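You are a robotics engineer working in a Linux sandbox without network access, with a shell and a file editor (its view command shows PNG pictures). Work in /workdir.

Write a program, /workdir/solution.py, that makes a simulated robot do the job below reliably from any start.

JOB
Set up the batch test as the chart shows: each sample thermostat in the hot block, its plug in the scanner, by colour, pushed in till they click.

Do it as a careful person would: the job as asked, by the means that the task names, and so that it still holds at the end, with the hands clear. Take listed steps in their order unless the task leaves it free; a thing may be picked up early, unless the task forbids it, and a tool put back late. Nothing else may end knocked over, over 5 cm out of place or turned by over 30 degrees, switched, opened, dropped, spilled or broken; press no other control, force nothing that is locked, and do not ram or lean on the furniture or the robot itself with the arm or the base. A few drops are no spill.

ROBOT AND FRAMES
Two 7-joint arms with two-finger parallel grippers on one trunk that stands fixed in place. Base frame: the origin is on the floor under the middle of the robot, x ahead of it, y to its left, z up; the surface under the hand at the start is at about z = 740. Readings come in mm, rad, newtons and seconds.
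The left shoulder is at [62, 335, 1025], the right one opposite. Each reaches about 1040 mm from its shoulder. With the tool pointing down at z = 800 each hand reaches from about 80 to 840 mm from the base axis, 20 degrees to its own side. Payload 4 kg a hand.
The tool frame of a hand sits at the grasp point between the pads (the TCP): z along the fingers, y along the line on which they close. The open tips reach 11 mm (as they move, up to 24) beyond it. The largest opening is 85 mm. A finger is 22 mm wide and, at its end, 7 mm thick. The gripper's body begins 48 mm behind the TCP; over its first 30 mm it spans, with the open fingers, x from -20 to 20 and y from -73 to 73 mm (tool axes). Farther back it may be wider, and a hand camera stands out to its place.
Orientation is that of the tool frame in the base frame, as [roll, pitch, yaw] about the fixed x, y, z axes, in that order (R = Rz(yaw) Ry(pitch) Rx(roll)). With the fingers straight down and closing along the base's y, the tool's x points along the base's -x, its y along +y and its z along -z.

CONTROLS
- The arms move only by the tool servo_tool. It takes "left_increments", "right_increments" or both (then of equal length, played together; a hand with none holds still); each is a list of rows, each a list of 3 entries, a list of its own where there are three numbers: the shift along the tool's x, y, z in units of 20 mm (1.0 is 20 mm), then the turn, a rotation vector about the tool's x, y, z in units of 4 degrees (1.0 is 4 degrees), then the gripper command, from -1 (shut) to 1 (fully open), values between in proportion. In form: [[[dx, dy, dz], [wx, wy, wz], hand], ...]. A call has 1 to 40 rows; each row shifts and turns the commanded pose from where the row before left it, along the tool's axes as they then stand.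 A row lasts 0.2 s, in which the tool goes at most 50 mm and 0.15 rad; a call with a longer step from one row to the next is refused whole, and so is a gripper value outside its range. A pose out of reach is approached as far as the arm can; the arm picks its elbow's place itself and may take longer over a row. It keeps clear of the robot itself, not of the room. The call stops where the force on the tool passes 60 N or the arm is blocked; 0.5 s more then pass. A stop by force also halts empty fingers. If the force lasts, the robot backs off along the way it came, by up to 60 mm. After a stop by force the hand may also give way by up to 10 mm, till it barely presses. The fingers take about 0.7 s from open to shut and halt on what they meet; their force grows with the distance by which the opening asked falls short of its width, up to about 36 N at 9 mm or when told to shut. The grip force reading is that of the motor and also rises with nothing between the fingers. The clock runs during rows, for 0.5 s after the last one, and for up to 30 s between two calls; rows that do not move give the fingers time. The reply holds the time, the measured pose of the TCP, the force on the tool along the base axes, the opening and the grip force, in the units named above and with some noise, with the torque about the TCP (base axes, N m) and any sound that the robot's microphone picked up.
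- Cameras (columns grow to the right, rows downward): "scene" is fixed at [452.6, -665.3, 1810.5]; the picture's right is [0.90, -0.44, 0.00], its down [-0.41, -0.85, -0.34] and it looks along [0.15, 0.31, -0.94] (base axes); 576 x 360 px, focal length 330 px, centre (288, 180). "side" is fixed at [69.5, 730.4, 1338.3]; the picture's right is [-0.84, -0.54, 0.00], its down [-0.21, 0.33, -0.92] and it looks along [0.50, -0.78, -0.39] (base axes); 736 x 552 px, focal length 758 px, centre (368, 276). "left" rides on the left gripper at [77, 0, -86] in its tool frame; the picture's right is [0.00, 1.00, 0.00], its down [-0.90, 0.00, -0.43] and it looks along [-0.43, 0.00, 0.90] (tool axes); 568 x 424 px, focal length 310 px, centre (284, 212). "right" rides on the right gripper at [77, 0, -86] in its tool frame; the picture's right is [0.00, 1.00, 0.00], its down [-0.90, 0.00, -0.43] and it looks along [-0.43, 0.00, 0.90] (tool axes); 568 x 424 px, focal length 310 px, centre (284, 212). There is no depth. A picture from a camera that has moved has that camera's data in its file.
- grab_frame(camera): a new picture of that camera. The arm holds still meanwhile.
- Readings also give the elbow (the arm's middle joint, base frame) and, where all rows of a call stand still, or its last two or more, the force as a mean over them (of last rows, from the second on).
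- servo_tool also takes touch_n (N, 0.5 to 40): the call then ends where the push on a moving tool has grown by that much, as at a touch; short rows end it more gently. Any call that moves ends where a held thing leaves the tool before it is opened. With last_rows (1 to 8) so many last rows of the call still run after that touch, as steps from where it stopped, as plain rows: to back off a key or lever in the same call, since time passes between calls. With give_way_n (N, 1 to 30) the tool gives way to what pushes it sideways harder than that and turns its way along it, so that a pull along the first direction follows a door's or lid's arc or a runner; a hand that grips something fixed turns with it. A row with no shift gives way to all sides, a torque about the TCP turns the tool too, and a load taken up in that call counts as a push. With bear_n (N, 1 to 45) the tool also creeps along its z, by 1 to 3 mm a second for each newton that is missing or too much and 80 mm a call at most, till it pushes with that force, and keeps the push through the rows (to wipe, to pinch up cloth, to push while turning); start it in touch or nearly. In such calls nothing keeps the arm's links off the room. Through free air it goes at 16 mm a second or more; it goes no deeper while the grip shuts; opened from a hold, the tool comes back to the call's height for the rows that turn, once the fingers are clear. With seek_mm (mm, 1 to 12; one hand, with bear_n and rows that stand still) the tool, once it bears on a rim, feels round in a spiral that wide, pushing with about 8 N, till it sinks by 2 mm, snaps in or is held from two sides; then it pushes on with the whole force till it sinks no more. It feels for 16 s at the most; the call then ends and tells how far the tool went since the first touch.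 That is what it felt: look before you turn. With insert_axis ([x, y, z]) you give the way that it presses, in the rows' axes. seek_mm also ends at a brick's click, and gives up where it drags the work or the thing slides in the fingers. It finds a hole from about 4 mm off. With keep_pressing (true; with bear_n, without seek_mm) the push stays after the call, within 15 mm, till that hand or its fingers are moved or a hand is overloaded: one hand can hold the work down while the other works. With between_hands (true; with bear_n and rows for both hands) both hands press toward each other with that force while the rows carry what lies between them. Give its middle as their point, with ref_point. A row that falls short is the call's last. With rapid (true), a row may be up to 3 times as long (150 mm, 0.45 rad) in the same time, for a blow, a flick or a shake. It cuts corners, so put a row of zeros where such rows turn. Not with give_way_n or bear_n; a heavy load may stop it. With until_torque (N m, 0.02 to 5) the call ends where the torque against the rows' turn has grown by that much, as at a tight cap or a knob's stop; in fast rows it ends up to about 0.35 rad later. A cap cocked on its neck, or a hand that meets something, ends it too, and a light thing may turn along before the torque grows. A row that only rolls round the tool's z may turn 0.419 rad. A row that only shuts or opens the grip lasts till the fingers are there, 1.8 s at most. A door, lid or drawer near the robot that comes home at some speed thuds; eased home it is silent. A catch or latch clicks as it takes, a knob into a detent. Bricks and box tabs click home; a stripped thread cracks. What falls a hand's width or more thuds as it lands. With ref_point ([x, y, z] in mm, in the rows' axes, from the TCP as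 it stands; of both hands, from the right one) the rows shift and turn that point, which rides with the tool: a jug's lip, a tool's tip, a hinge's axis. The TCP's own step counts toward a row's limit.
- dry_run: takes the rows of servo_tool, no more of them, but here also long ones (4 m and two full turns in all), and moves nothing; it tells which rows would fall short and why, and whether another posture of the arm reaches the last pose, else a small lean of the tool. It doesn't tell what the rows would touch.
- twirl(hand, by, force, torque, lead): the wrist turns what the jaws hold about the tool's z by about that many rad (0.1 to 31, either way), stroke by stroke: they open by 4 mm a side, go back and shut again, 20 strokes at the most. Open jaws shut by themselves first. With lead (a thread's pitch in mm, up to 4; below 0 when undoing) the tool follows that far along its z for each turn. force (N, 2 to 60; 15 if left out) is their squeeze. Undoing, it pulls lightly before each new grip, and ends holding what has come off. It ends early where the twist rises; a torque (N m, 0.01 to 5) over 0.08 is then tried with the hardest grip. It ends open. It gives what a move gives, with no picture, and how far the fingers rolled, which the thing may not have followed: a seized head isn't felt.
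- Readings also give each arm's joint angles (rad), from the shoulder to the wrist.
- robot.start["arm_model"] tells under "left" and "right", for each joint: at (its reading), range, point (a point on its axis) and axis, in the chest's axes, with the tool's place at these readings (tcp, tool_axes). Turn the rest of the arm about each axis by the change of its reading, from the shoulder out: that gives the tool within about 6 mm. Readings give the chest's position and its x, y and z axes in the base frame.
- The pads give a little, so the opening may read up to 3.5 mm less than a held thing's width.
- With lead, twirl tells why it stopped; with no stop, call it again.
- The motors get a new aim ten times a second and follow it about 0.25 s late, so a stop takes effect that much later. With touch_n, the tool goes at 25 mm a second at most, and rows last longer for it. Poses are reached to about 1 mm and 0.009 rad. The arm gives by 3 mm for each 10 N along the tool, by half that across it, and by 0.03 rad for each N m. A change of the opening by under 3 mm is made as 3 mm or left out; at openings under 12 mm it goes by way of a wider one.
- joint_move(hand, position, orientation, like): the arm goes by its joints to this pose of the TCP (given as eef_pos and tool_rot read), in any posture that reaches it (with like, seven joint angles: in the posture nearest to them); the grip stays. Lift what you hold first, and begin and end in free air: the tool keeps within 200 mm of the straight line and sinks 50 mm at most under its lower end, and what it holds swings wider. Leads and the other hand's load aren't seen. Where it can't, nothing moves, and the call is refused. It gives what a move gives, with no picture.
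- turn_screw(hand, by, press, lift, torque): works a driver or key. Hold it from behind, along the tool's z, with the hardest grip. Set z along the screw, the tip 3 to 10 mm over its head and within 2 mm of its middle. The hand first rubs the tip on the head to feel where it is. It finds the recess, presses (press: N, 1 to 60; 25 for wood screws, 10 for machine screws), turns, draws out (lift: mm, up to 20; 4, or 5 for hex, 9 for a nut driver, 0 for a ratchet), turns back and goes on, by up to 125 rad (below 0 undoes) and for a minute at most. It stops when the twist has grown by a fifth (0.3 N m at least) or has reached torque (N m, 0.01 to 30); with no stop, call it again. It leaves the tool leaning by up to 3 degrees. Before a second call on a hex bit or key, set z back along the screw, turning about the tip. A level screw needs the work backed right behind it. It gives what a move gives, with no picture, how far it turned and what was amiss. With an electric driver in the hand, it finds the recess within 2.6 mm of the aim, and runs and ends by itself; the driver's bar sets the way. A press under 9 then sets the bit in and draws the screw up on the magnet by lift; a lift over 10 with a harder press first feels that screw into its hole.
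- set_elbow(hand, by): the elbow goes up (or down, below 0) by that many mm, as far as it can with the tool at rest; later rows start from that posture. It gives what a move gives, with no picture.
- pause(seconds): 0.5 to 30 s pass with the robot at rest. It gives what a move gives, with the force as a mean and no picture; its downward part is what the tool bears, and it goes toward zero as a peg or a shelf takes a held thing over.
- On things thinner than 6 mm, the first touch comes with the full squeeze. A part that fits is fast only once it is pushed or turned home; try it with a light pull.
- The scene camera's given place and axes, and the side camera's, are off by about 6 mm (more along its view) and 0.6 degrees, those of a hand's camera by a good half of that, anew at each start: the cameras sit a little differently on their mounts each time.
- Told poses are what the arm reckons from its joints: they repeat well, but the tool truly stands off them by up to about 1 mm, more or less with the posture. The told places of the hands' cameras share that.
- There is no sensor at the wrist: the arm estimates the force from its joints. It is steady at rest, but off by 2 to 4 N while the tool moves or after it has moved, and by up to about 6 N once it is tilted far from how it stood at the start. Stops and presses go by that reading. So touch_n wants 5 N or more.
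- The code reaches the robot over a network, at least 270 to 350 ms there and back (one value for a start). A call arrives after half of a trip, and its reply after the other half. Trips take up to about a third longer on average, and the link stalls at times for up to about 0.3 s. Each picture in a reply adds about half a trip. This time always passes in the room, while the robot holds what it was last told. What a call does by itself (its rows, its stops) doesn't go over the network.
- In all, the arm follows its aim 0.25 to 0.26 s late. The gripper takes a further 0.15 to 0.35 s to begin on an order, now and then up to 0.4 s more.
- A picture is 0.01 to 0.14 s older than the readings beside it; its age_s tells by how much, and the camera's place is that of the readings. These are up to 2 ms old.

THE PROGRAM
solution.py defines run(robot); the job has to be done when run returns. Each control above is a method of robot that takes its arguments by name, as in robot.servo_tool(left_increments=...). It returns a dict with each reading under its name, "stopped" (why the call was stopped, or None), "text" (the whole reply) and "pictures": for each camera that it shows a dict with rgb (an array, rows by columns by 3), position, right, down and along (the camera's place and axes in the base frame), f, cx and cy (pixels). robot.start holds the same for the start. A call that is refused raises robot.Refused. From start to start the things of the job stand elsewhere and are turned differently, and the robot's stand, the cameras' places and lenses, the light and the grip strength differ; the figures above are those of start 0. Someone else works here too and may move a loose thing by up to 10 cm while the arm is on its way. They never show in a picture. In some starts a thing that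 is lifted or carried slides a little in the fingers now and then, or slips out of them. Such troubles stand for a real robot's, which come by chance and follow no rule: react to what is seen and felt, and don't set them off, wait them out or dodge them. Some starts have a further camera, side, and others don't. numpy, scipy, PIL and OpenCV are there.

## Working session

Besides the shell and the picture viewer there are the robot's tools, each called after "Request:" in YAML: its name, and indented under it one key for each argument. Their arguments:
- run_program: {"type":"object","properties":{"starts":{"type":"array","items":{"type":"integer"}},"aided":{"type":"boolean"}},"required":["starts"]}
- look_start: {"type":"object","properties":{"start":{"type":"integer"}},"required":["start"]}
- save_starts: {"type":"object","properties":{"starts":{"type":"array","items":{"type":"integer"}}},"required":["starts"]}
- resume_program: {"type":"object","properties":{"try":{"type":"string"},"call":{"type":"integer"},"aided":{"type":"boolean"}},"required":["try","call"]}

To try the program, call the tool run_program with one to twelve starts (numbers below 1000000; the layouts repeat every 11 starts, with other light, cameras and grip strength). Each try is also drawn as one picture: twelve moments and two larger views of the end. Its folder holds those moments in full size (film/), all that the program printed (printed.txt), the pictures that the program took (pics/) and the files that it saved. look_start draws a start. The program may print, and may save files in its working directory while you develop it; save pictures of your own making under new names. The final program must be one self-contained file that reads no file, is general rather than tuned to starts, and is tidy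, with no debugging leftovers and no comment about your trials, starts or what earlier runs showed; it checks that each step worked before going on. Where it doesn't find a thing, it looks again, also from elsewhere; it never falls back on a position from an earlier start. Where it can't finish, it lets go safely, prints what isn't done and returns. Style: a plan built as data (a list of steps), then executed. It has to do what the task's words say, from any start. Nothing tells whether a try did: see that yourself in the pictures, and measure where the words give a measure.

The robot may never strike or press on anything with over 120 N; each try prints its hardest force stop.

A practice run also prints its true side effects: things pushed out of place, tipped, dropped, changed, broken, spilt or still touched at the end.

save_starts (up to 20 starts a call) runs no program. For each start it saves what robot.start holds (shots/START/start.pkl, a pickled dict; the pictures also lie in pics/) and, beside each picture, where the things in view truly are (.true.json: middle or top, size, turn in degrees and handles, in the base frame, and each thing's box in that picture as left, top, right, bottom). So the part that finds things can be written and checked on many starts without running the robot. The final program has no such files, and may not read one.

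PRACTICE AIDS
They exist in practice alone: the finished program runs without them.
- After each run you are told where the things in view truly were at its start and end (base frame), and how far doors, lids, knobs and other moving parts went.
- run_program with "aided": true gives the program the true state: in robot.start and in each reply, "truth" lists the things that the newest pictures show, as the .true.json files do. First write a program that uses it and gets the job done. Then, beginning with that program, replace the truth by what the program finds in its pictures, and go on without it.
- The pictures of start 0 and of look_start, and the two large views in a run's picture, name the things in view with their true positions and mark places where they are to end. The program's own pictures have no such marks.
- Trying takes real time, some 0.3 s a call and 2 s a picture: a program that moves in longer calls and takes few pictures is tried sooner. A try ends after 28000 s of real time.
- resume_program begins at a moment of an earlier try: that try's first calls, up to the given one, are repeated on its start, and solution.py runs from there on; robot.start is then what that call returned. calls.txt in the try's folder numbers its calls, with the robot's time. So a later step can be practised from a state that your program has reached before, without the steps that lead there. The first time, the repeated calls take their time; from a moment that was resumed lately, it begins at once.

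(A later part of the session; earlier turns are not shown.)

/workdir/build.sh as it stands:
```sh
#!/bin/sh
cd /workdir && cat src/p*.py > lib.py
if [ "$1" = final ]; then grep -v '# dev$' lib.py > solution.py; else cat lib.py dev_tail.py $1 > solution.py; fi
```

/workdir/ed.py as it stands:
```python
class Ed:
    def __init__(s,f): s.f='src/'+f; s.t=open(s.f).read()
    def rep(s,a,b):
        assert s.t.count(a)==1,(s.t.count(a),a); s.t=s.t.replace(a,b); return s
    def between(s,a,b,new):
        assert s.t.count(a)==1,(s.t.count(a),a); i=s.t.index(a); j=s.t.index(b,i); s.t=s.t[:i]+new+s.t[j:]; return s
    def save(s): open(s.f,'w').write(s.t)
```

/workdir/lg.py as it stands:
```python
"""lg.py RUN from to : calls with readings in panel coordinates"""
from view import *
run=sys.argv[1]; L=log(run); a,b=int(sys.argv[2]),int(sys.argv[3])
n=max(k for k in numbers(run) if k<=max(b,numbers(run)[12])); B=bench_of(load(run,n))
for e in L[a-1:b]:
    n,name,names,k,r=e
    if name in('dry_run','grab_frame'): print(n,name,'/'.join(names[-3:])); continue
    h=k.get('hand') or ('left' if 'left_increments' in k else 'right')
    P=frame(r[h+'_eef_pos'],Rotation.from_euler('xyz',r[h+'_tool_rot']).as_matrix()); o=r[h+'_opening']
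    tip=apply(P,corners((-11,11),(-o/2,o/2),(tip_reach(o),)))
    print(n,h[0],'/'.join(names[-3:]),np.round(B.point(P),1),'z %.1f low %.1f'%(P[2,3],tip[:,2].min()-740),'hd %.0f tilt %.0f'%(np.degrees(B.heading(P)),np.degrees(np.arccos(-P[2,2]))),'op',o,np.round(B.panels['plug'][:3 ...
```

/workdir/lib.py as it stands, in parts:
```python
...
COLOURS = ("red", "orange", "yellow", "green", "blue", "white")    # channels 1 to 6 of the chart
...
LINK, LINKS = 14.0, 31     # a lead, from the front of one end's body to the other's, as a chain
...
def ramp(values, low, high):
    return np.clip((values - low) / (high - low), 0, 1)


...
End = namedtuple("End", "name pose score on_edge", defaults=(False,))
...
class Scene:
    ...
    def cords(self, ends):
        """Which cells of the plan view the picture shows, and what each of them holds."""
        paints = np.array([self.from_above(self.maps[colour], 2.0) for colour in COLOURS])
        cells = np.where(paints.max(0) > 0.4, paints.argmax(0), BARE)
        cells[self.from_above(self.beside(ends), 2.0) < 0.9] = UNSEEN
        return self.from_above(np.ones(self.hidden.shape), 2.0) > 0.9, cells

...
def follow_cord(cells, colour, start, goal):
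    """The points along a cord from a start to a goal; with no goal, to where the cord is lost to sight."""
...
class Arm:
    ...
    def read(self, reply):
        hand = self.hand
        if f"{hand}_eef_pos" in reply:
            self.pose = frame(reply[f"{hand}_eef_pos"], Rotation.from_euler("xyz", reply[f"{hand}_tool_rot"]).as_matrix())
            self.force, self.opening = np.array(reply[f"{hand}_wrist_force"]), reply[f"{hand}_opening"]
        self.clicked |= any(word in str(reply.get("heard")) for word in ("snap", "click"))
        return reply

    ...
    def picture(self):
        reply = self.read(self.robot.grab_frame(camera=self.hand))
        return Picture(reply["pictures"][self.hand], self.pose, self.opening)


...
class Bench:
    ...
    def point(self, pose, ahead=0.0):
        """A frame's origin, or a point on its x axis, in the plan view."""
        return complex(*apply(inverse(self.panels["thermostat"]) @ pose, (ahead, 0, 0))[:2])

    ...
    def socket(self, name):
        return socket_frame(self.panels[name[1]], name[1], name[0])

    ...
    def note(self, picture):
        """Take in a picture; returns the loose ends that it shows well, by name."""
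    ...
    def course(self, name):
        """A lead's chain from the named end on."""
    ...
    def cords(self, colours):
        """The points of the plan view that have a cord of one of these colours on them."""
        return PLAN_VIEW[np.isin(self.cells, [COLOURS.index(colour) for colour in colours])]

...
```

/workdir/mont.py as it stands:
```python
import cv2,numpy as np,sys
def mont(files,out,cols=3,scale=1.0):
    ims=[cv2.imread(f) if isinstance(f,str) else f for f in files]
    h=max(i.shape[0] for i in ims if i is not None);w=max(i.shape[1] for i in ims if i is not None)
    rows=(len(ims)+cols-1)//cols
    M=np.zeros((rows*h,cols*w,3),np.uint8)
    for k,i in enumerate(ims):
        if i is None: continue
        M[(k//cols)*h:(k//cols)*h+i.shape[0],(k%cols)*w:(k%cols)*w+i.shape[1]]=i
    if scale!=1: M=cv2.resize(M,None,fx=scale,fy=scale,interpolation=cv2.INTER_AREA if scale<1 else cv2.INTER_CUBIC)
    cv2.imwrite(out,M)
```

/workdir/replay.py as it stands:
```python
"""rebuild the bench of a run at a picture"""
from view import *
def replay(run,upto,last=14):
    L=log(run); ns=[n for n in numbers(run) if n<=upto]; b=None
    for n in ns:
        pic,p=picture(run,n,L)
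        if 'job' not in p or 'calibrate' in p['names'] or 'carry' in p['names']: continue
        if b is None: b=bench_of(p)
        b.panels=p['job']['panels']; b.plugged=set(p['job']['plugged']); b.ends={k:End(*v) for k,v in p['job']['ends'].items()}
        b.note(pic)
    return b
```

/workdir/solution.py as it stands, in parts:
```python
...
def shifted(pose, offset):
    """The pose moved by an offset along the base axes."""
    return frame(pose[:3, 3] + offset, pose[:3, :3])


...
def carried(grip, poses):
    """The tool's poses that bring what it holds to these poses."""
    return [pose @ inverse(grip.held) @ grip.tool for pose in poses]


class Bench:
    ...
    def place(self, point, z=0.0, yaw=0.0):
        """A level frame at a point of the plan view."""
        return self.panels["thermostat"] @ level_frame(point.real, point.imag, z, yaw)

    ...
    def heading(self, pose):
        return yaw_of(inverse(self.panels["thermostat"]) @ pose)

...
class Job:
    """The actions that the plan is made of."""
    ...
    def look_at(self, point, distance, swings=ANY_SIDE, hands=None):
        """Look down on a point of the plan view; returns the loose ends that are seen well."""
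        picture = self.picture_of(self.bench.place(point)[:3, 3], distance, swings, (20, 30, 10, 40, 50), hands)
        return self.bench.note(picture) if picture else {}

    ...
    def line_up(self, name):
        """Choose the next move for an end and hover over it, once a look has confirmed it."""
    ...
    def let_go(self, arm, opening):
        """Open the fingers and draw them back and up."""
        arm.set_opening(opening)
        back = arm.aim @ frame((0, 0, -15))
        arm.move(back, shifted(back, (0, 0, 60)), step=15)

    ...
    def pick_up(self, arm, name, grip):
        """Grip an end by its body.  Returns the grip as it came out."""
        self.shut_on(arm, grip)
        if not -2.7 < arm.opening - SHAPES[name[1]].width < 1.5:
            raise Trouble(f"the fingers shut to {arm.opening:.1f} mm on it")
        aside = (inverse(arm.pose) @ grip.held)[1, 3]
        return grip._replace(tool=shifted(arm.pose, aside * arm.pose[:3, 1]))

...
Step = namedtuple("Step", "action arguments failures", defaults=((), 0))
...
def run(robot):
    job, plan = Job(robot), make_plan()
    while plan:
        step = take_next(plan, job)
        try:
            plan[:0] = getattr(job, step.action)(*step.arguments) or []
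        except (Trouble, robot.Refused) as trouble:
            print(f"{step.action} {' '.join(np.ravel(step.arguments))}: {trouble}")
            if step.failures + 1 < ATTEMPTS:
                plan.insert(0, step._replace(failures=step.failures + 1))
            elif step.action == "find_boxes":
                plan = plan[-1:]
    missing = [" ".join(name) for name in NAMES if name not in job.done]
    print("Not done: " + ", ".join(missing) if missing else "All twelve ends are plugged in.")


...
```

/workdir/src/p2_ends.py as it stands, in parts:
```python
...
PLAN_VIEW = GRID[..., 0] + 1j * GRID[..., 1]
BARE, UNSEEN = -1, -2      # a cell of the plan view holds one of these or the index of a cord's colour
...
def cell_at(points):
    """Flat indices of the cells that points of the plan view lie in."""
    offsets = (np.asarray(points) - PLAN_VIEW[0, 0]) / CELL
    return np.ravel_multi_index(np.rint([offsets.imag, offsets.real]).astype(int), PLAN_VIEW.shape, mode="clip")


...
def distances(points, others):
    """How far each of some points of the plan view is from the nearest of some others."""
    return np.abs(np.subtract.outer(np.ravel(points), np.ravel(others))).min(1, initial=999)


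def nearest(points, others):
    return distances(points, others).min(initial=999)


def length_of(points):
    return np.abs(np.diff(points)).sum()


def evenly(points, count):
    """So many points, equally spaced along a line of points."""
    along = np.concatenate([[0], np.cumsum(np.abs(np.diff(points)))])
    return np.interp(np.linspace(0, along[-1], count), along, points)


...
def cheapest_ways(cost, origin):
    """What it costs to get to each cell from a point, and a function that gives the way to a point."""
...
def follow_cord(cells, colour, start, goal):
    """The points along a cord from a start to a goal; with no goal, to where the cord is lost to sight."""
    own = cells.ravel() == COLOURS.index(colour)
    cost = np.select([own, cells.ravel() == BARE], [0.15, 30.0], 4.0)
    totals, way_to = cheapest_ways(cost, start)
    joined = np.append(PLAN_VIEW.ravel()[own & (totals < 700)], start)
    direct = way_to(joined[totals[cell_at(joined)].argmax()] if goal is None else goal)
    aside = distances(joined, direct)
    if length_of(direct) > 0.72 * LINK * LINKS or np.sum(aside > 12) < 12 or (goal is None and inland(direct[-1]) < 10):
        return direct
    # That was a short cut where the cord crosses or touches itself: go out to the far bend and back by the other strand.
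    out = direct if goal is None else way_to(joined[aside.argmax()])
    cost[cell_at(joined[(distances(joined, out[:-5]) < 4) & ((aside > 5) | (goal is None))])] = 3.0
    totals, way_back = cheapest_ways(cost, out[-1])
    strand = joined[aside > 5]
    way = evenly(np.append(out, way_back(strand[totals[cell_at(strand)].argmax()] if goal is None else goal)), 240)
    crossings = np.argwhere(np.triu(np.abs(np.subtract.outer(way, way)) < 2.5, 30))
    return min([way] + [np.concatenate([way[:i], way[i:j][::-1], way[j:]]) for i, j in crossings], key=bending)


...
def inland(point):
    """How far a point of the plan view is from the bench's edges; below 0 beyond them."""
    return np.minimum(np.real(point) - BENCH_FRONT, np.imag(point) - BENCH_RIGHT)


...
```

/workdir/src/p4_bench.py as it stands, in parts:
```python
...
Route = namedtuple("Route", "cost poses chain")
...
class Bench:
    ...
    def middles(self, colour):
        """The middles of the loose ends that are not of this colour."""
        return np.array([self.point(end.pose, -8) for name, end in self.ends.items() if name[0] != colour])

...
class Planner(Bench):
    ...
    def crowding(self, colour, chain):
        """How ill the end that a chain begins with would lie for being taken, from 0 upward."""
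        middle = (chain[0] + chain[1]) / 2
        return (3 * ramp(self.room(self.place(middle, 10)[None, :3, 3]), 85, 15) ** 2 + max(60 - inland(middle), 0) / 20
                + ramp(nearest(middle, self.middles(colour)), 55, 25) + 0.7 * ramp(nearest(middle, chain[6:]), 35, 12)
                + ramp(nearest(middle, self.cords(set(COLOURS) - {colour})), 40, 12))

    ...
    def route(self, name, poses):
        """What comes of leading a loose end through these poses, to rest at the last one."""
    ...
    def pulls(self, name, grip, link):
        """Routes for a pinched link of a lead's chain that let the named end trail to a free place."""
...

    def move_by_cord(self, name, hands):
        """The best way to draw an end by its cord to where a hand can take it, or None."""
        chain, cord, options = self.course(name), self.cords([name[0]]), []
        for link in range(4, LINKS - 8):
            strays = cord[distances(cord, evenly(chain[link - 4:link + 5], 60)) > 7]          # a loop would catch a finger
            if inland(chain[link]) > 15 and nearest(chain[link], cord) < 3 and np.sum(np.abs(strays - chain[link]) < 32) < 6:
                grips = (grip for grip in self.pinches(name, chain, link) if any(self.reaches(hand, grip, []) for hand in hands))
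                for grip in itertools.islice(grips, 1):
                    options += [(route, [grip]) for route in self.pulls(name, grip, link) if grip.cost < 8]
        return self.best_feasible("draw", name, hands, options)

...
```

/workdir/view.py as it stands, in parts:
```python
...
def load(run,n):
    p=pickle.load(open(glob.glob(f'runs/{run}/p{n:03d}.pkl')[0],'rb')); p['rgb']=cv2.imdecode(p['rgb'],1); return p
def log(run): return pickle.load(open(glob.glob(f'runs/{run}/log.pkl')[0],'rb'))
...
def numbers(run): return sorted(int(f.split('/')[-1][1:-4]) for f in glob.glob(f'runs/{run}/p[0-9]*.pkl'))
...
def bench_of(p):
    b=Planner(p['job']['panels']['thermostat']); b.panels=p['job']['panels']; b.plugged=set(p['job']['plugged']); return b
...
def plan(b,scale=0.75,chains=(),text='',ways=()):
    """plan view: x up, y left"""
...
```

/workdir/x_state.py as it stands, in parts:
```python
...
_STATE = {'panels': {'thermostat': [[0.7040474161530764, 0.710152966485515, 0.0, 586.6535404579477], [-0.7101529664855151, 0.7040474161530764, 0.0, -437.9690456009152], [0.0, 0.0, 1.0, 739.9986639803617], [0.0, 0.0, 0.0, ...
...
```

```bash
cd /workdir && cut -c1-170 runs/025_start35/dev.txt | grep -v "^ marks\|^ order" | sed 's/; the commanded.*//' | head -70; python - <<'E'
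from view import *
ns=numbers('025_start35'); print(ns)
import os; os.system('python view.py 025_start35 --crop '+' '.join(map(str,ns[-6:])))
E
```

```text
   .3 picture right plug_in/depth/depths/picture_of None
 depths thermostat {'blue': (-4.5, 0.63)}
   .6 picture right plug_in/depth/depths/picture_of None
 depths thermostat {'blue': (-4.75, 0.63)}
   push [-7.3 -0.  -0.7] [-1.2 -1.8 -0.6] 4.8 False
   push [-4.1 -0.1 -0.1] [-1.5 -2.1 -1.8] 4.8 False
   push [-3.4  0.3 -0.5] [-4.9 -2.4 -1.6] 3.6 False
   push [-3.   0.1 -0.6] [-10.7  -2.5  -1.7] 0.0 False
   push [-2.8  0.4 -1.2] [-14.6  -4.1  -1.6] 0.0 False
   push [-0.7  0.7 -2. ] [-16.   -3.1  -1.5] 0.0 False
   .18 servo_tool right plug_in/push_from_behind/press/move 333.2 [509.8, -449.1, 789.8] 0.0 [-16.7, 10.3, -1.5] None snap
   push [ 1.6  0.6 -1.5] [-19.1  -4.6  -1.5] 0.0 True
   push [ 1.7 -0.1 -1.6] [-25.1  -5.8  -1.4] 0.0 True
   .25 picture right plug_in/depth/depths/picture_of None
 depths thermostat {'blue': (-0.5, 0.61)}
   .28 picture right _flip/look_at/picture_of/picture_from None
   .42 picture right _flip/look_at/picture_of/picture_from None
 flipped End(name=('red', 'thermostat'), pose=array([[  -0.67003888,   -0.74232601,    0.        ,  638.35431302],
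       [   0.74232601,   -0.67003888,    0.        , -212.33035112],
       [   0.        ,    0.        ,    1.        ,  744.99866398],
       [   0.        ,    0.        ,    0.        ,    1.        ]]), score=np.float64(0.655097815930664), on_edge=False)
  ('red', 'thermostat') plan right take_home (-124+196j) heading 177 tilt 20 opening 32 cost 0.0 route 0.00 [-70.+105.j -50.+105.j] z 62
   .43 dry_run fly right hand would fall short: row 3, 4 (row 3: joint 7 at its end (1 is at the shoulder); short by 10.0 mm and 0.611 rad; another posture of the arm rea
   .45 joint_move right plug_in/line_up/confirm/picture_from/travel/fly/swing_to 386.1 [653.2, -228.7, 890.5] 85.3 [-0.086, 1.038, -0.368, 0.768, 0.028, 1.564, 2.161] Non
   .47 picture right plug_in/line_up/confirm/picture_from None
   .56 picture right plug_in/perform/take_home/carry None
  in hand -0.75 0.46 18.1 [-2.6 -1.  -2.1]
   push [-10.1   0.5   0.1] [-4.2 -4.7  0.9] 18.1 False
   push [-8.6  0.1 -0.2] [-6.3 -3.4  1.9] 18.1 False
   push [-6.2  0.1 -0. ] [-7.2 -3.1  1.3] 18.1 False
   push [-5.5  0.1  0.1] [-11.2  -4.2   2.7] 18.1 False
   push [-4.7  0.3  0.4] [-14.2  -4.7   2.4] 18.1 False
   push [-3.9  0.   0.2] [-17.6  -4.4   4.6] 18.1 False
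   .65 servo_tool right plug_in/perform/take_home/insert/press/move 419.4 [645.8, -348.4, 808.1] 18.1 [-14.7, 8.6, 2.2] None snap
   push [0.3 0.1 0.2] [-16.5  -4.4   2.2] 18.1 True
   push [0.3 0.1 0.2] [-20.8  -4.9   3.7] 18.1 True
   .72 picture right plug_in/depth/depths/picture_of None
 depths thermostat {'red': (-0.25, 0.34)}
Not done: red plug, yellow thermostat, yellow plug, green thermostat, green plug, blue plug, white thermostat, white plug
[3, 6, 25, 28, 42, 47, 56, 72]
```

View /workdir/v/a.png

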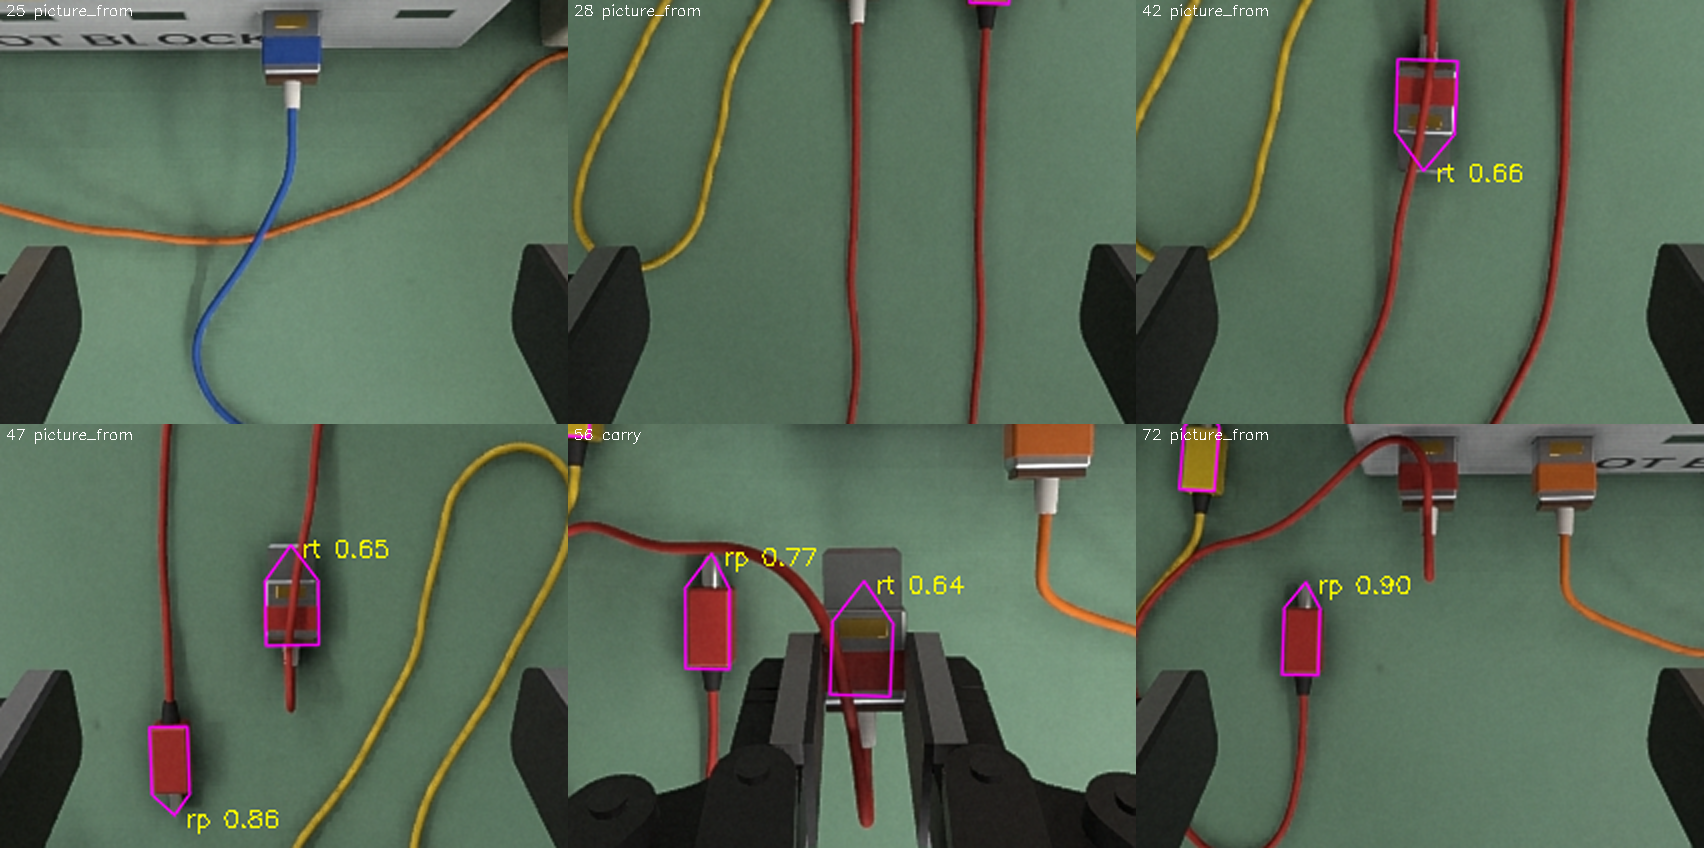

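```bash
cd /workdir && cat > x_foo.py <<'E'

def make_plan():
    return [Step("restore"), Step("prep"), Step("hang", (("blue", "plug"), -275 - 250j)), Step("connect", ("blue",)),
            Step("hang", (("red", "plug"), -275 + 60j)), Step("connect", ("red",))]


def _prep(self):
    self.begun = set(self.bench.plugged)


def _hang(self, name, point):
    b = self.bench
    move = self.line_up(name)
    arm = self.arms[move.hand]
    grip = self.pick_up(arm, name, move.grip)
    yaw = b.heading(grip.held)
    print(arm.move(*carried(grip, [shifted(grip.held, (0, 0, 25)), b.place(point, 25, yaw)]), step=15))
    self.let_go(arm, 40)
    del b.ends[name]
    self.look_at(point + 100, 280)


Job.prep, Job.hang = _prep, _hang
E
cat x_state.py x_foo.py > x_all.py; sed -i 's/{step.action} {. .\.join(np.ravel(step.arguments))}/{step.action} {step.arguments}/' /dev/null; ./build.sh x_all.py; sed -i "s/{' '.join(np.ravel(step.arguments))}/{step.arguments}/" solution.py
```

```text
sed: couldn't edit /dev/null: not a regular file
```

Request:
resume_program:
  try: "021_start35"
  call: 189

```text
start 35: the program ran to its end; ended at 750 s after 271 calls; force stops 0; side effects: bt red can on the floor; bt red plug on the floor; picture: runs/026_start35/film.png
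truly, at the start (base frame, mm): red test lead middle [589.0, -193.0, 742.0]; red sample thermostat middle [686.0, -262.0, 745.0], turned -136.0 degrees; red test plug middle [652.0, -291.0, 745.0], turned -136.0 degrees; orange test lead middle [402.0, -517.0, 742.0]; orange sample thermostat middle [582.0, -381.0, 745.0], turned -53.0 degrees; orange test plug middle [221.0, -653.0, 745.0], turned 127.0 degrees; yellow test lead middle [700.0, -199.0, 742.0]; yellow sample thermostat middle [762.0, -285.0, 745.0], turned -139.0 degrees; yellow test plug middle [727.0, -312.0, 745.0], turned -139.0 degrees; green test lead middle [47.0, -772.0, 742.0]; green sample thermostat middle [166.0, -774.0, 745.0], turned -101.0 degrees; green test plug middle [155.0, -816.0, 745.0], turned -102.0 degrees; blue test lead middle [387.0, -401.0, 742.0]; blue sample thermostat middle [520.0, -218.0, 745.0], turned -36.0 degrees; blue test plug middle [254.0, -583.0, 745.0], turned 144.0 degrees; white test lead middle [247.0, -796.0, 742.0]
truly, at the end (base frame, mm): red test lead middle [653.0, -58.0, 2.0]; red sample thermostat middle [501.0, 31.0, 5.0], turned 105.0 degrees; red test plug middle [831.0, -107.0, 6.0], turned -73.0 degrees; orange test lead middle [487.0, -474.0, 755.0]; orange sample thermostat middle [628.0, -390.0, 785.0], turned -135.0 degrees; orange test plug middle [424.0, -591.0, 785.0], turned -135.0 degrees; yellow test lead middle [700.0, -199.0, 742.0]; yellow sample thermostat middle [762.0, -285.0, 745.0], turned -139.0 degrees; yellow test plug middle [727.0, -312.0, 745.0], turned -139.0 degrees; green test lead middle [47.0, -772.0, 742.0]; green sample thermostat middle [166.0, -774.0, 745.0], turned -101.0 degrees; green test plug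 middle [155.0, -816.0, 745.0], turned -102.0 degrees; blue test lead middle [365.0, -406.0, 718.0]; blue sample thermostat middle [533.0, -476.0, 785.0], turned -129.0 degrees; blue test plug middle [306.0, -375.0, 545.0], turned 76.0 degrees; white test lead middle [247.0, -796.0, 742.0]
plug_in (('blue', 'plug'),): moving it to a better place: stopped in row 21 (right hand): the force on the too
plug_in (('blue', 'plug'),): moving it to a better place: stopped in row 24 (right hand): the force on the too
plug_in (('blue', 'plug'),): it is nowhere to be seen
None
connect ('red',): the lead is nowhere to be seen
connect ('red',): the lead is nowhere to be seen
connect ('red',): the lead is nowhere to be seen
Not done: red thermostat, red plug, yellow thermostat, yellow plug, green thermostat, green plug, blue plug, w
```

```bash
cd /workdir && cut -c1-190 runs/026_start35/dev.txt | grep -v "^ marks\|^ order\|search/look_at" | sed 's/; the commanded.*//' | head -32; python - <<'E'
from view import *
ns=numbers('026_start35'); print(ns[:30])
E
grep -n "picture.*\(confirm\|relay\|_hang\)" runs/026_start35/dev.txt | head -12 | cut -c1-80
```

```text
  ('blue', 'plug') plan right take_home (-130-345j) heading -81 tilt 15 opening 27 cost 1.0 route 0.00 [-68.-337.j -48.-337.j] z 62
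   .3 picture right _hang/line_up/confirm/picture_from None
the hand fell short
   .13 dry_run fly right hand would fall short: row 3, 4, 5 (row 3: joint 4 at its end (1 is at the shoulder); short by 2.0 mm and 0.052 rad; another posture of the arm reaches the last pose
   .15 joint_move right _hang/look_at/picture_of/picture_from/travel/fly/swing_to 340.9 [232.0, -513.1, 912.3] 85.3 [-2.323, 0.288, -1.251, 2.335, -0.122, 0.689, 1.587] None None
   .17 picture right _hang/look_at/picture_of/picture_from None
   .18 dry_run fly right hand would fall short: row 3, 4 (row 3: joint 4 at its end (1 is at the shoulder); short by 41.0 mm and 0.349 rad; another posture of the arm reaches the last pose)
   .28 picture right connect/examine/look_at/picture_of None
 pins {('blue', 'plug'): set()} 0
  ('blue', 'plug') plan right draw (-210-74j) heading 4 tilt 10 opening 24 cost 0.4 route 1.98 [-70.-274.j] z 18
   .34 picture right plug_in/line_up/confirm/picture_from None
   .45 servo_tool right plug_in/perform/draw/relay/pinch/come_down/move 391.4 [391.4, -344.0, 766.0] 15.5 [-2.2, -1.3, -0.1] stopped in row 4 (right hand): the force on the tool changed by a
  pinched anew 0.4
  pinched anew 0.4
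   .55 servo_tool right plug_in/perform/draw/relay/pinch/come_down/move 406.5 [394.8, -347.9, 765.9] 16.0 [-0.7, -0.7, -0.6] stopped in row 4 (right hand): the force on the tool changed by a
  pinched anew 0.0
   .57 servo_tool right plug_in/perform/draw/relay/move 417.0 [364.9, -509.2, 784.6] 0.0 [3.0, -0.4, -1.0] stopped in row 21 (right hand): the force on the tool changed by as much as was ask
  relaid stopped in row 21 (right hand): the force on the tool changed by as much as was asked
   .62 picture right plug_in/perform/draw/relay None
plug_in (('blue', 'plug'),): moving it to a better place: stopped in row 21 (right hand): the force on the tool changed by as much as was asked
  ('blue', 'plug') plan right draw (-155-139j) heading 30 tilt 10 opening 24 cost 0.7 route 6.47 [-70.+61.j] z 18
   .68 picture right plug_in/line_up/confirm/picture_from None
   .77 servo_tool right plug_in/perform/draw/relay/pinch/come_down/move 448.0 [386.6, -424.5, 765.8] 15.5 [0.0, -2.5, 0.4] stopped in row 4 (right hand): the force on the tool changed by as 
  pinched anew 0.0
   .81 servo_tool right plug_in/perform/draw/relay/pinch/come_down/move 454.2 [376.8, -421.3, 765.8] 16.0 [-2.1, -1.7, -0.1] stopped in row 4 (right hand): the force on the tool changed by a
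  pinched anew 0.0
  pinched anew 0.0
   .89 servo_tool right plug_in/perform/draw/relay/move 474.8 [572.4, -354.8, 777.6] 0.0 [-3.9, -5.4, -1.1] stopped in row 24 (right hand): the force on the tool changed by as much as was as
  relaid stopped in row 24 (right hand): the force on the tool changed by as much as was asked
   .94 picture right plug_in/perform/draw/relay None
plug_in (('blue', 'plug'),): moving it to a better place: stopped in row 24 (right hand): the force on the tool changed by as much as was asked
  ('blue', 'plug') plan right draw (-201-14j) heading -11 tilt 10 opening 24 cost 0.5 route 5.80 [-70.-214.j] z 18
[3, 17, 22, 25, 28, 31, 34, 62, 65, 68, 94, 97, 100, 103, 106, 139, 142, 145, 148, 151, 154, 157, 160, 163, 166, 178, 181, 184, 187, 190]
5:   .3 picture right _hang/line_up/confirm/picture_from None
9:   .17 picture right _hang/look_at/picture_of/picture_from None
20:   .34 picture right plug_in/line_up/confirm/picture_from None
28:   .62 picture right plug_in/perform/draw/relay None
33:   .68 picture right plug_in/line_up/confirm/picture_from None
41:   .94 picture right plug_in/perform/draw/relay None
48:   .106 picture right plug_in/line_up/confirm/picture_from None
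53:   .139 picture right plug_in/perform/draw/relay None
65:   .166 picture right _hang/line_up/confirm/picture_from None
68:   .178 picture right _hang/look_at/picture_of/picture_from None
```

```bash
cd /workdir && python view.py 026_start35 17 34 62 68 94 139 --raw; python lg.py 026_start35 54 60 | cut -c1-200
```

```text
54 r pinch/come_down/move (-199.6-72.6j) z 777.5 low 11.5 hd 4 tilt 10 op 16.0 [ 0.1 -0.6 -1.8]  
55 r pinch/come_down/move (-199-72.8j) z 765.9 low -0.1 hd 4 tilt 10 op 16.0 [ 0.  -1.  -0.6] stopped in row 4 (right hand): the force on the tool changed 
56 r pinch/set_opening/move (-199.1-72.9j) z 765.9 low 0.1 hd 4 tilt 10 op 0.0 [-0.2 -1.1 -1.1]  
57 r draw/relay/move (-105.5-207.6j) z 784.6 low 18.8 hd -27 tilt 10 op 0.0 [ 2.4  1.8 -1. ] stopped in row 21 (right hand): the force on the tool change 
58 r let_go/set_opening/move (-104.6-206.8j) z 785.3 low 19.2 hd -27 tilt 10 op 16.0 [-0.1 -1.6 -2.2]  
59 r relay/let_go/move (-107.7-205.4j) z 858.9 low 92.8 hd -27 tilt 10 op 17.2 [ 2.5  5.2 -4. ]  
60 dry_run travel/fly/can_follow
```

View /workdir/v/a.png

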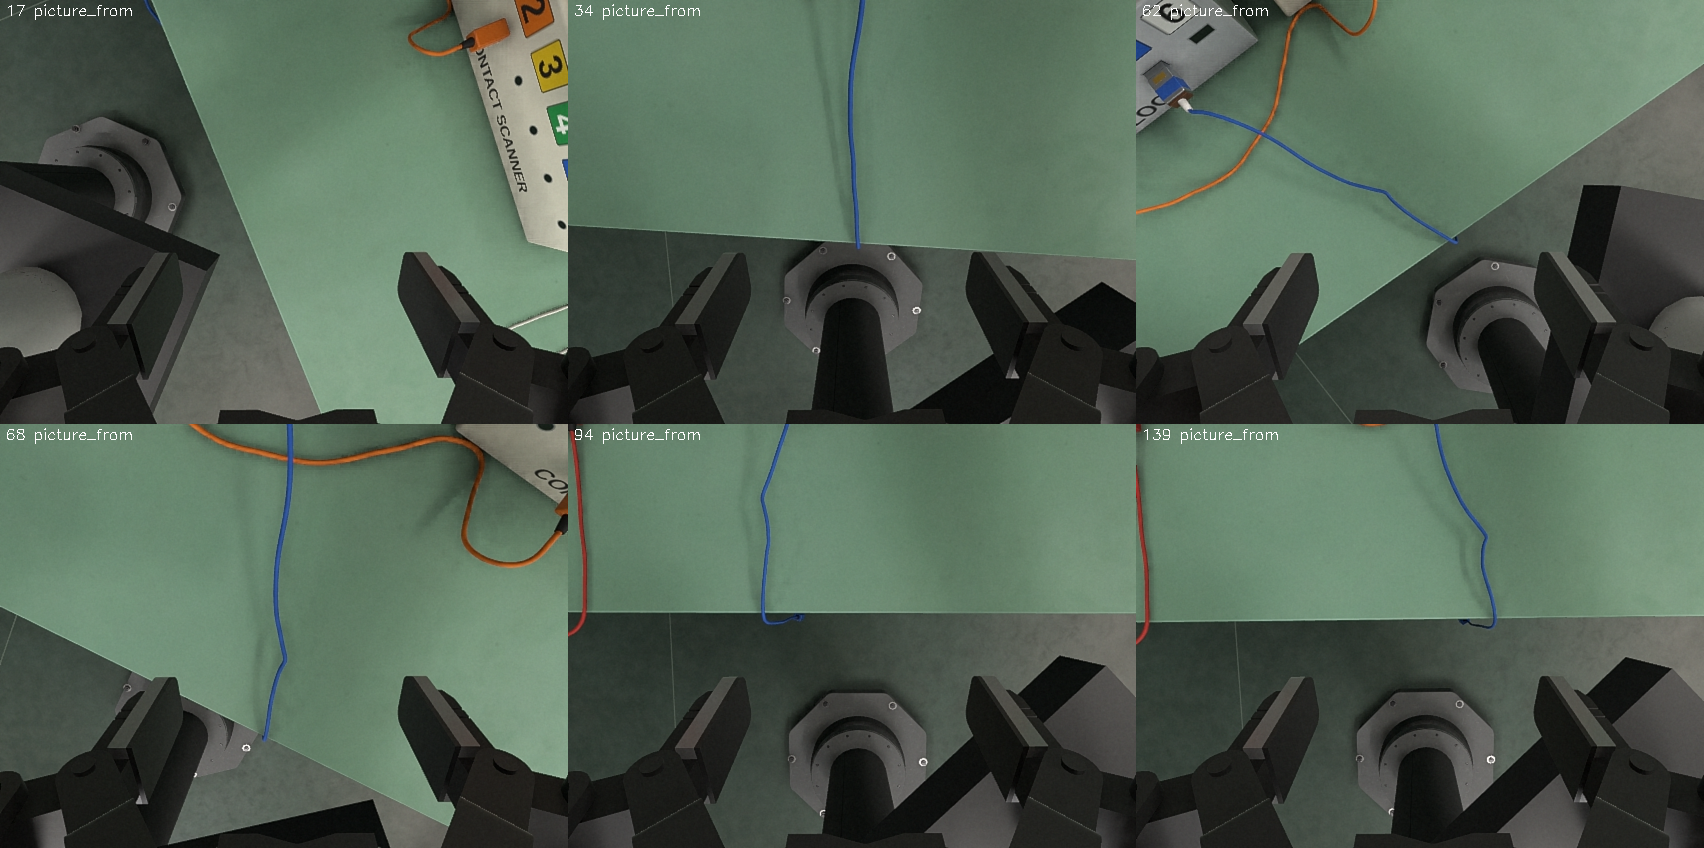

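```bash
cd /workdir && ./build.sh && python - <<'E'
from replay import *
exec(open('x_state.py').read().split('def _restore')[0])
import base64,zlib
run='026_start35'; L=log(run)
p=load(run,3); b=bench_of(p); b.cells=np.frombuffer(zlib.decompress(base64.b64decode(_STATE['cells'])),np.int8).reshape(b.cells.shape).astype(int)
out=[]
for n in numbers(run)[:8]:
    pic,p=picture(run,n,L); b.ends={k:End(*v) for k,v in p['job']['ends'].items()}; b.note(pic)
    if n in (17,31,62): 
        ch=b.course(('blue','plug')); out.append(plan(b,0.7,[('blue',ch)],str(n))); print(np.round(ch[::3]))
mont(out,'v/a.png',3)
E
```

```text
[-163.-142.j -160.-105.j -158. -82.j -152. -60.j -140. -41.j -122. -28.j -101. -33.j  -82. -45.j  -62. -56.j  -40. -60.j    0. -63.j]
[-366.-74.j -322.-74.j -280.-74.j -238.-74.j -196.-72.j -155.-67.j -113.-67.j  -71.-67.j  -30.-63.j  -18.-63.j    0.-63.j]
[-402.-157.j -358.-157.j -316.-157.j -274.-157.j -232.-157.j -192.-147.j -155.-131.j -120.-108.j  -81. -92.j  -44. -72.j    0. -63.j]
```

View /workdir/v/a.png

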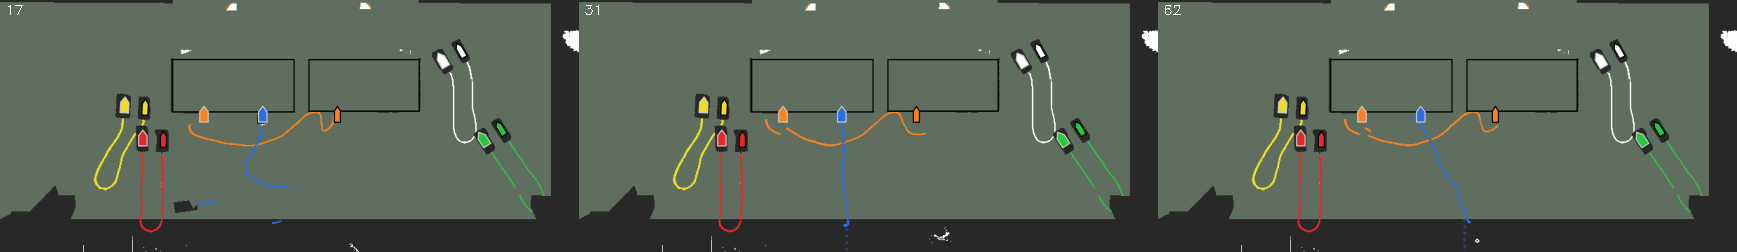

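```bash
cd /workdir && cat > t20.py <<'E'
from replay import *
exec(open('x_state.py').read().split('def _restore')[0])
import base64,zlib
def resumed(run,upto):
    L=log(run); ns=[n for n in numbers(run) if n<=upto]
    p=load(run,ns[0]); b=bench_of(p); b.cells=np.frombuffer(zlib.decompress(base64.b64decode(_STATE['cells'])),np.int8).reshape(b.cells.shape).astype(int)
    for n in ns:
        pic,p=picture(run,n,L); b.ends={k:End(*v) for k,v in p['job']['ends'].items()}; b.note(pic)
    return b
if __name__=='__main__':
    b=resumed('026_start35',31)
    path=follow_cord(b.cells,'blue',b.point(b.socket(('blue','thermostat')),-33),None); print(np.round(path[:80:4]))
    c=b.cords(['blue']); print(np.round(c[c.real>-45]))
E
python t20.py
```

```text
[-33.-64.j -28.-64.j -23.-64.j -19.-64.j -16.-60.j -14.-56.j -10.-54.j  -7.-53.j -11.-54.j -15.-57.j -17.-61.j -21.-62.j -26.-62.j -30.-64.j -35.-65.j -39.-66.j
 -44.-66.j -49.-66.j -53.-66.j -58.-66.j]
[-44.-66.j -42.-66.j -40.-66.j -39.-66.j -38.-66.j -36.-66.j -34.-66.j -33.-66.j -44.-65.j -42.-65.j -40.-65.j -39.-65.j -38.-65.j -36.-65.j -34.-65.j -33.-65.j
 -32.-65.j -30.-65.j -28.-65.j -27.-65.j -26.-65.j -24.-65.j -22.-65.j -21.-65.j -20.-65.j -18.-65.j -40.-64.j -39.-64.j -38.-64.j -36.-64.j -34.-64.j -33.-64.j
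 -32.-64.j -30.-64.j -28.-64.j -27.-64.j -26.-64.j -24.-64.j -22.-64.j -21.-64.j -20.-64.j -18.-64.j -16.-64.j -27.-62.j -26.-62.j -24.-62.j -22.-62.j -21.-62.j
 -20.-62.j -18.-62.j -16.-62.j -15.-58.j -15.-56.j -14.-56.j -12.-56.j -10.-56.j  -9.-56.j  -8.-56.j  -6.-56.j -15.-54.j -14.-54.j -12.-54.j -10.-54.j  -9.-54.j
  -8.-54.j  -6.-54.j -10.-53.j  -9.-53.j  -8.-53.j  -6.-53.j]
```

```bash
cd /workdir && python - <<'E'
from ed import Ed
e=Ed('p2_ends.py')
e.between('''    own = cells.ravel() == COLOURS.index(colour)''','''    crossings = np.argwhere''','''    def farthest(points, origin):
        return points[np.abs(points - origin).argmax()]

    own = cells.ravel() == COLOURS.index(colour)
    cost = np.select([own, cells.ravel() == BARE], [0.15, 30.0], 4.0)
    totals, way_to = cheapest_ways(cost, start)
    joined = PLAN_VIEW.ravel()[own & (totals < 700)]
    joined = np.append(joined[distances(joined, [start] if goal is None else [start, goal]) > 30], start)
    direct = way_to(farthest(joined, start) if goal is None else goal)
    aside = distances(joined, direct)
    if length_of(direct) > 0.72 * LINK * LINKS or np.sum(aside > 12) < 12 or (goal is None and inland(direct[-1]) < 10):
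        return direct
    # That was a short cut where the cord crosses or touches itself: go out to the far bend and back by the other strand.
    out = direct if goal is None else way_to(joined[aside.argmax()])
    cost[cell_at(joined[(distances(joined, out[:-5]) < 4) & ((aside > 5) | (goal is None))])] = 3.0
    back = cheapest_ways(cost, out[-1])[1](farthest(joined[aside > 5], out[-1]) if goal is None else goal)
    way = evenly(np.append(out, back), 240)
''')
e.save()
e=Ed('p4_bench.py')
e.rep('''    def move_by_cord(self, name, hands):
        """The best way to draw an end by its cord to where a hand can take it, or None."""
        chain, cord, options = self.course(name), self.cords([name[0]]), []
''','''    def hauls(self, name, grip, link):
        """Routes for a link pinched at the bench's edge: up till the hanging end has come over, then down sideways."""
        chain = self.course(name)
        inward, free = np.exp(1j * np.angle(chain[link + 4] - chain[link])), length_of(chain[:link + 1]) + 12
        top, height, yaw = chain[link] + 130 * inward, np.sqrt(max(free ** 2 - 75 ** 2, 60 ** 2)), self.heading(grip.held)
        for side in (1, -1):
            goal = top + 0.5j * side * height * inward
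            after = np.append(evenly([top - 75 * inward, goal], link + 1), evenly([goal, chain[-1]], LINKS - link)[1:])
            poses = [self.place(chain[link] + 25 * inward, 50, yaw), self.place(top, height, yaw), self.place(goal, 18, yaw), self.place(goal, 3, yaw)]
            yield Route(self.crowding(name[0], after) + ramp(nearest(goal, self.middles(name[0])), 80, 30), poses, after)

    def move_by_cord(self, name, hands):
        """The best way to draw an end by its cord to where a hand can take it, or None."""
        chain, cord, options = self.course(name), self.cords([name[0]]), []
        hangs, edge = inland(chain[0]) < -20, np.argmax(inland(chain) > 15)
''')
e.rep('''        for link in range(4, LINKS - 8):
''','''        for link in range(edge, min(edge + 3, LINKS - 8)) if hangs else range(4, LINKS - 8):
''')
e.rep('''                    options += [(route, [grip]) for route in self.pulls(name, grip, link) if grip.cost < 8]
''','''                    options += [(route, [grip]) for route in (self.hauls if hangs else self.pulls)(name, grip, link) if grip.cost < 8]
''')
e.save()
E
./build.sh; python - <<'E'
from t20 import *
b=resumed('026_start35',31); name=('blue','plug'); ch=b.course(name); print(np.round(ch[::3]))
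m=b.move_by_cord(name,['right','left']); print(m.hand,np.round(b.point(m.grip.held)),[(np.round(b.point(p)),round(p[2,3]-740)) for p in m.route.poses],m.route.cost)
from replay import *
for n in (342,368,385,424):
    b=replay('021_start34',n); b.ends.pop(('red','thermostat'),None); b.courses.clear(); print(n,np.round(b.course(('red','thermostat'))[::3]))
E
cat > x_foo.py <<'E'

def make_plan():
    return [Step("restore"), Step("prep"), Step("connect", ("blue",))]


def _prep(self):
    self.begun = set(self.bench.plugged)
    self.bench.ends.pop(("blue", "plug"), None)
    self.bench.cells[self.bench.cells == 4] = BARE
    self.look_at(-110 - 70j, 280)


Job.prep = _prep
E
cat x_state.py x_foo.py > x_all.py; ./build.sh x_all.py; sed -n 215,219p runs/026_start35/calls.txt
```

```text
[-427.-74.j -383.-74.j -341.-74.j -299.-74.j -257.-74.j -215.-74.j -173.-70.j -131.-66.j  -89.-68.j  -48.-65.j    0.-63.j]
right (-215-74j) [(np.complex128(-190-71j), 50), (np.complex128(-86-58j), 211), (np.complex128(-99+47j), 18), (np.complex128(-99+47j), 3)] 0.0
342 [-115.-247.j -100.-206.j  -85.-169.j -120.-150.j -154.-128.j -188.-140.j -165.-169.j -125.-176.j  -84.-176.j  -43.-179.j    0.-185.j]
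368 [ -19.-156.j  -61.-162.j -100.-155.j -136.-139.j -172.-127.j -183.-157.j -148.-173.j -108.-171.j  -69.-166.j  -33.-171.j    0.-185.j]
385 [ -68. -27.j  -69. -75.j  -72.-131.j  -54.-181.j  -59.-225.j -101.-262.j -151.-252.j -160.-211.j -107.-192.j  -51.-182.j    0.-185.j]
424 [ -68. -32.j  -69. -78.j  -74.-127.j  -75.-176.j -119.-191.j -163.-211.j -159.-249.j -115.-266.j  -81.-232.j  -46.-197.j    0.-185.j]
215 361.9 s dry_run
216 365.4 s servo_tool
217 365.7 s grab_frame
218 366.6 s dry_run
219 369.5 s servo_tool
```

```bash
cd /workdir && ./build.sh && python - <<'E'
from replay import *
out=[]
for n in (342,385,424):
    b=replay('021_start34',n); b.ends.pop(('red','thermostat'),None); b.courses.clear(); im=plan(b,2.0,[('red',b.course(('red','thermostat')))],str(n)); out.append(im[280:700,480:1040])
mont(out,'v/a.png',3)
E
grep -n "def blobs" -A8 src/p1_vision.py
```

```text
97:def blobs(mask, least):
98-    count, _, stats, centres = cv2.connectedComponentsWithStats(mask.astype(np.uint8))
99-    return centres[1:count][stats[1:count, cv2.CC_STAT_AREA] >= least]
100-
101-
102-# ----------------------------------------------------------------------------- finding the boxes
103-
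104-def both_panels(hot_block):
105-    return {"thermostat": hot_block, "plug": hot_block @ frame((0, -BOX_SPACING, 0))}
```

View /workdir/v/a.png

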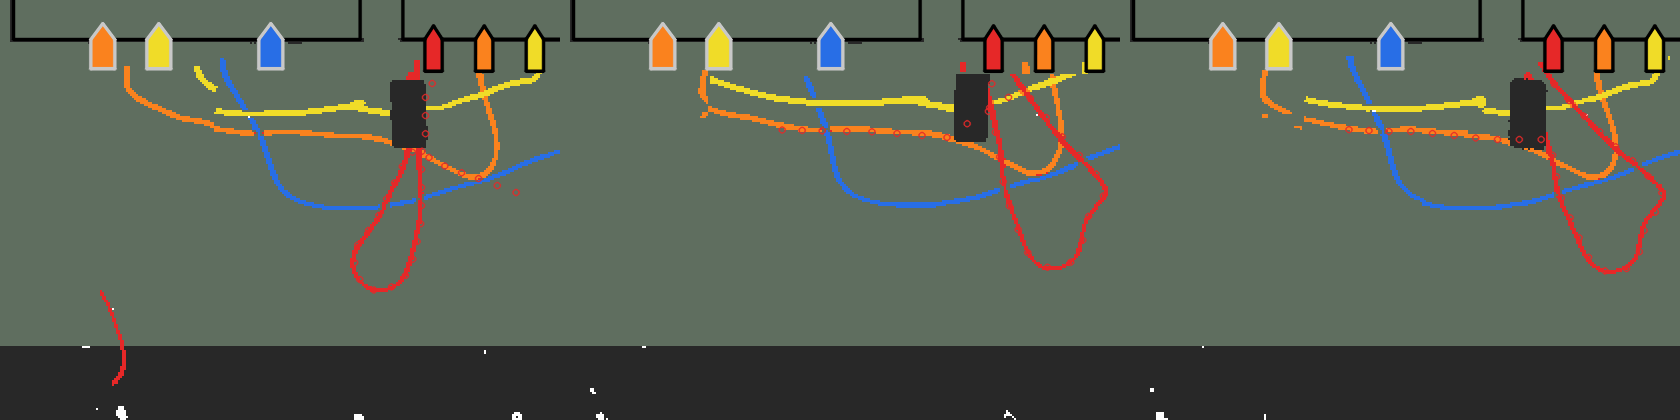

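```bash
cd /workdir && python - <<'E'
from ed import Ed
e=Ed('p2_ends.py')
e.rep('''    own = cells.ravel() == COLOURS.index(colour)
''','''    pieces = ndimage.label(cells == COLOURS.index(colour), np.ones((3, 3)))[0].ravel()
    own = (pieces > 0) & (np.bincount(pieces)[pieces] > 8)
''')
e.save()
E
./build.sh; python - <<'E'
from replay import *
for n in (342,385,424):
    b=replay('021_start34',n); b.ends.pop(('red','thermostat'),None); b.courses.clear(); print(n,np.round(b.course(('red','thermostat'))[::3]))
E
./build.sh x_all.py
```

```text
342 [ -56.-181.j  -93.-163.j -124.-148.j -153.-129.j -185.-134.j -177.-164.j -144.-174.j -110.-176.j  -76.-179.j  -41.-179.j    0.-185.j]
385 [ -20.-196.j  -54.-221.j  -83.-245.j -111.-269.j -143.-253.j -171.-234.j -151.-207.j -117.-194.j  -80.-189.j  -44.-182.j    0.-185.j]
424 [ -42.-173.j  -83.-183.j -118.-190.j -151.-205.j -174.-229.j -151.-251.j -120.-267.j  -92.-246.j  -68.-219.j  -42.-194.j    0.-185.j]
```

Request:
resume_program:
  try: "026_start35"
  call: 217

```text
start 35: the program ran to its end; ended at 620 s after 143 calls; force stops 0; side effects: none; picture: runs/027_start35/film.png
truly, at the start (base frame, mm): red test lead middle [589.0, -193.0, 742.0]; red sample thermostat middle [686.0, -262.0, 745.0], turned -136.0 degrees; red test plug middle [652.0, -291.0, 745.0], turned -136.0 degrees; orange test lead middle [402.0, -517.0, 742.0]; orange sample thermostat middle [582.0, -381.0, 745.0], turned -53.0 degrees; orange test plug middle [221.0, -653.0, 745.0], turned 127.0 degrees; yellow test lead middle [700.0, -199.0, 742.0]; yellow sample thermostat middle [762.0, -285.0, 745.0], turned -139.0 degrees; yellow test plug middle [727.0, -312.0, 745.0], turned -139.0 degrees; green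 test lead middle [47.0, -772.0, 742.0]; green sample thermostat middle [166.0, -774.0, 745.0], turned -101.0 degrees; green test plug middle [155.0, -816.0, 745.0], turned -102.0 degrees; blue test lead middle [387.0, -401.0, 742.0]; blue sample thermostat middle [520.0, -218.0, 745.0], turned -36.0 degrees; blue test plug middle [254.0, -583.0, 745.0], turned 144.0 degrees; white test lead middle [247.0, -796.0, 742.0]
truly, at the end (base frame, mm): red test lead middle [589.0, -193.0, 742.0]; red sample thermostat middle [686.0, -262.0, 745.0], turned -136.0 degrees; red test plug middle [652.0, -291.0, 745.0], turned -136.0 degrees; orange test lead middle [488.0, -472.0, 754.0]; orange sample thermostat middle [628.0, -390.0, 785.0], turned -135.0 degrees; orange test plug middle [424.0, -591.0, 785.0], turned -135.0 degrees; yellow test lead middle [700.0, -199.0, 742.0]; yellow sample thermostat middle [762.0, -285.0, 745.0], turned -139.0 degrees; yellow test plug middle [727.0, -312.0, 745.0], turned -139.0 degrees; green test lead middle [47.0, -772.0, 742.0]; green sample thermostat middle [166.0, -774.0, 745.0], turned -101.0 degrees; green test plug middle [155.0, -816.0, 745.0], turned -102.0 degrees; blue test lead middle [383.0, -528.0, 755.0]; blue sample thermostat middle [484.0, -436.0, 747.0], turned -17.0 degrees; blue test plug middle [343.0, -671.0, 785.0], turned -135.0 degrees; white test lead middle [247.0, -796.0, 742.0]
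plug_in blue plug: moving it to a better place: stopped in row 26 (right hand): the force on the tool changed 
plug_in blue plug: moving it to a better place: stopped in row 25 (right hand): the force on the tool changed 
Not done: red thermostat, red plug, yellow thermostat, yellow plug, green thermostat, green plug, white thermo
```

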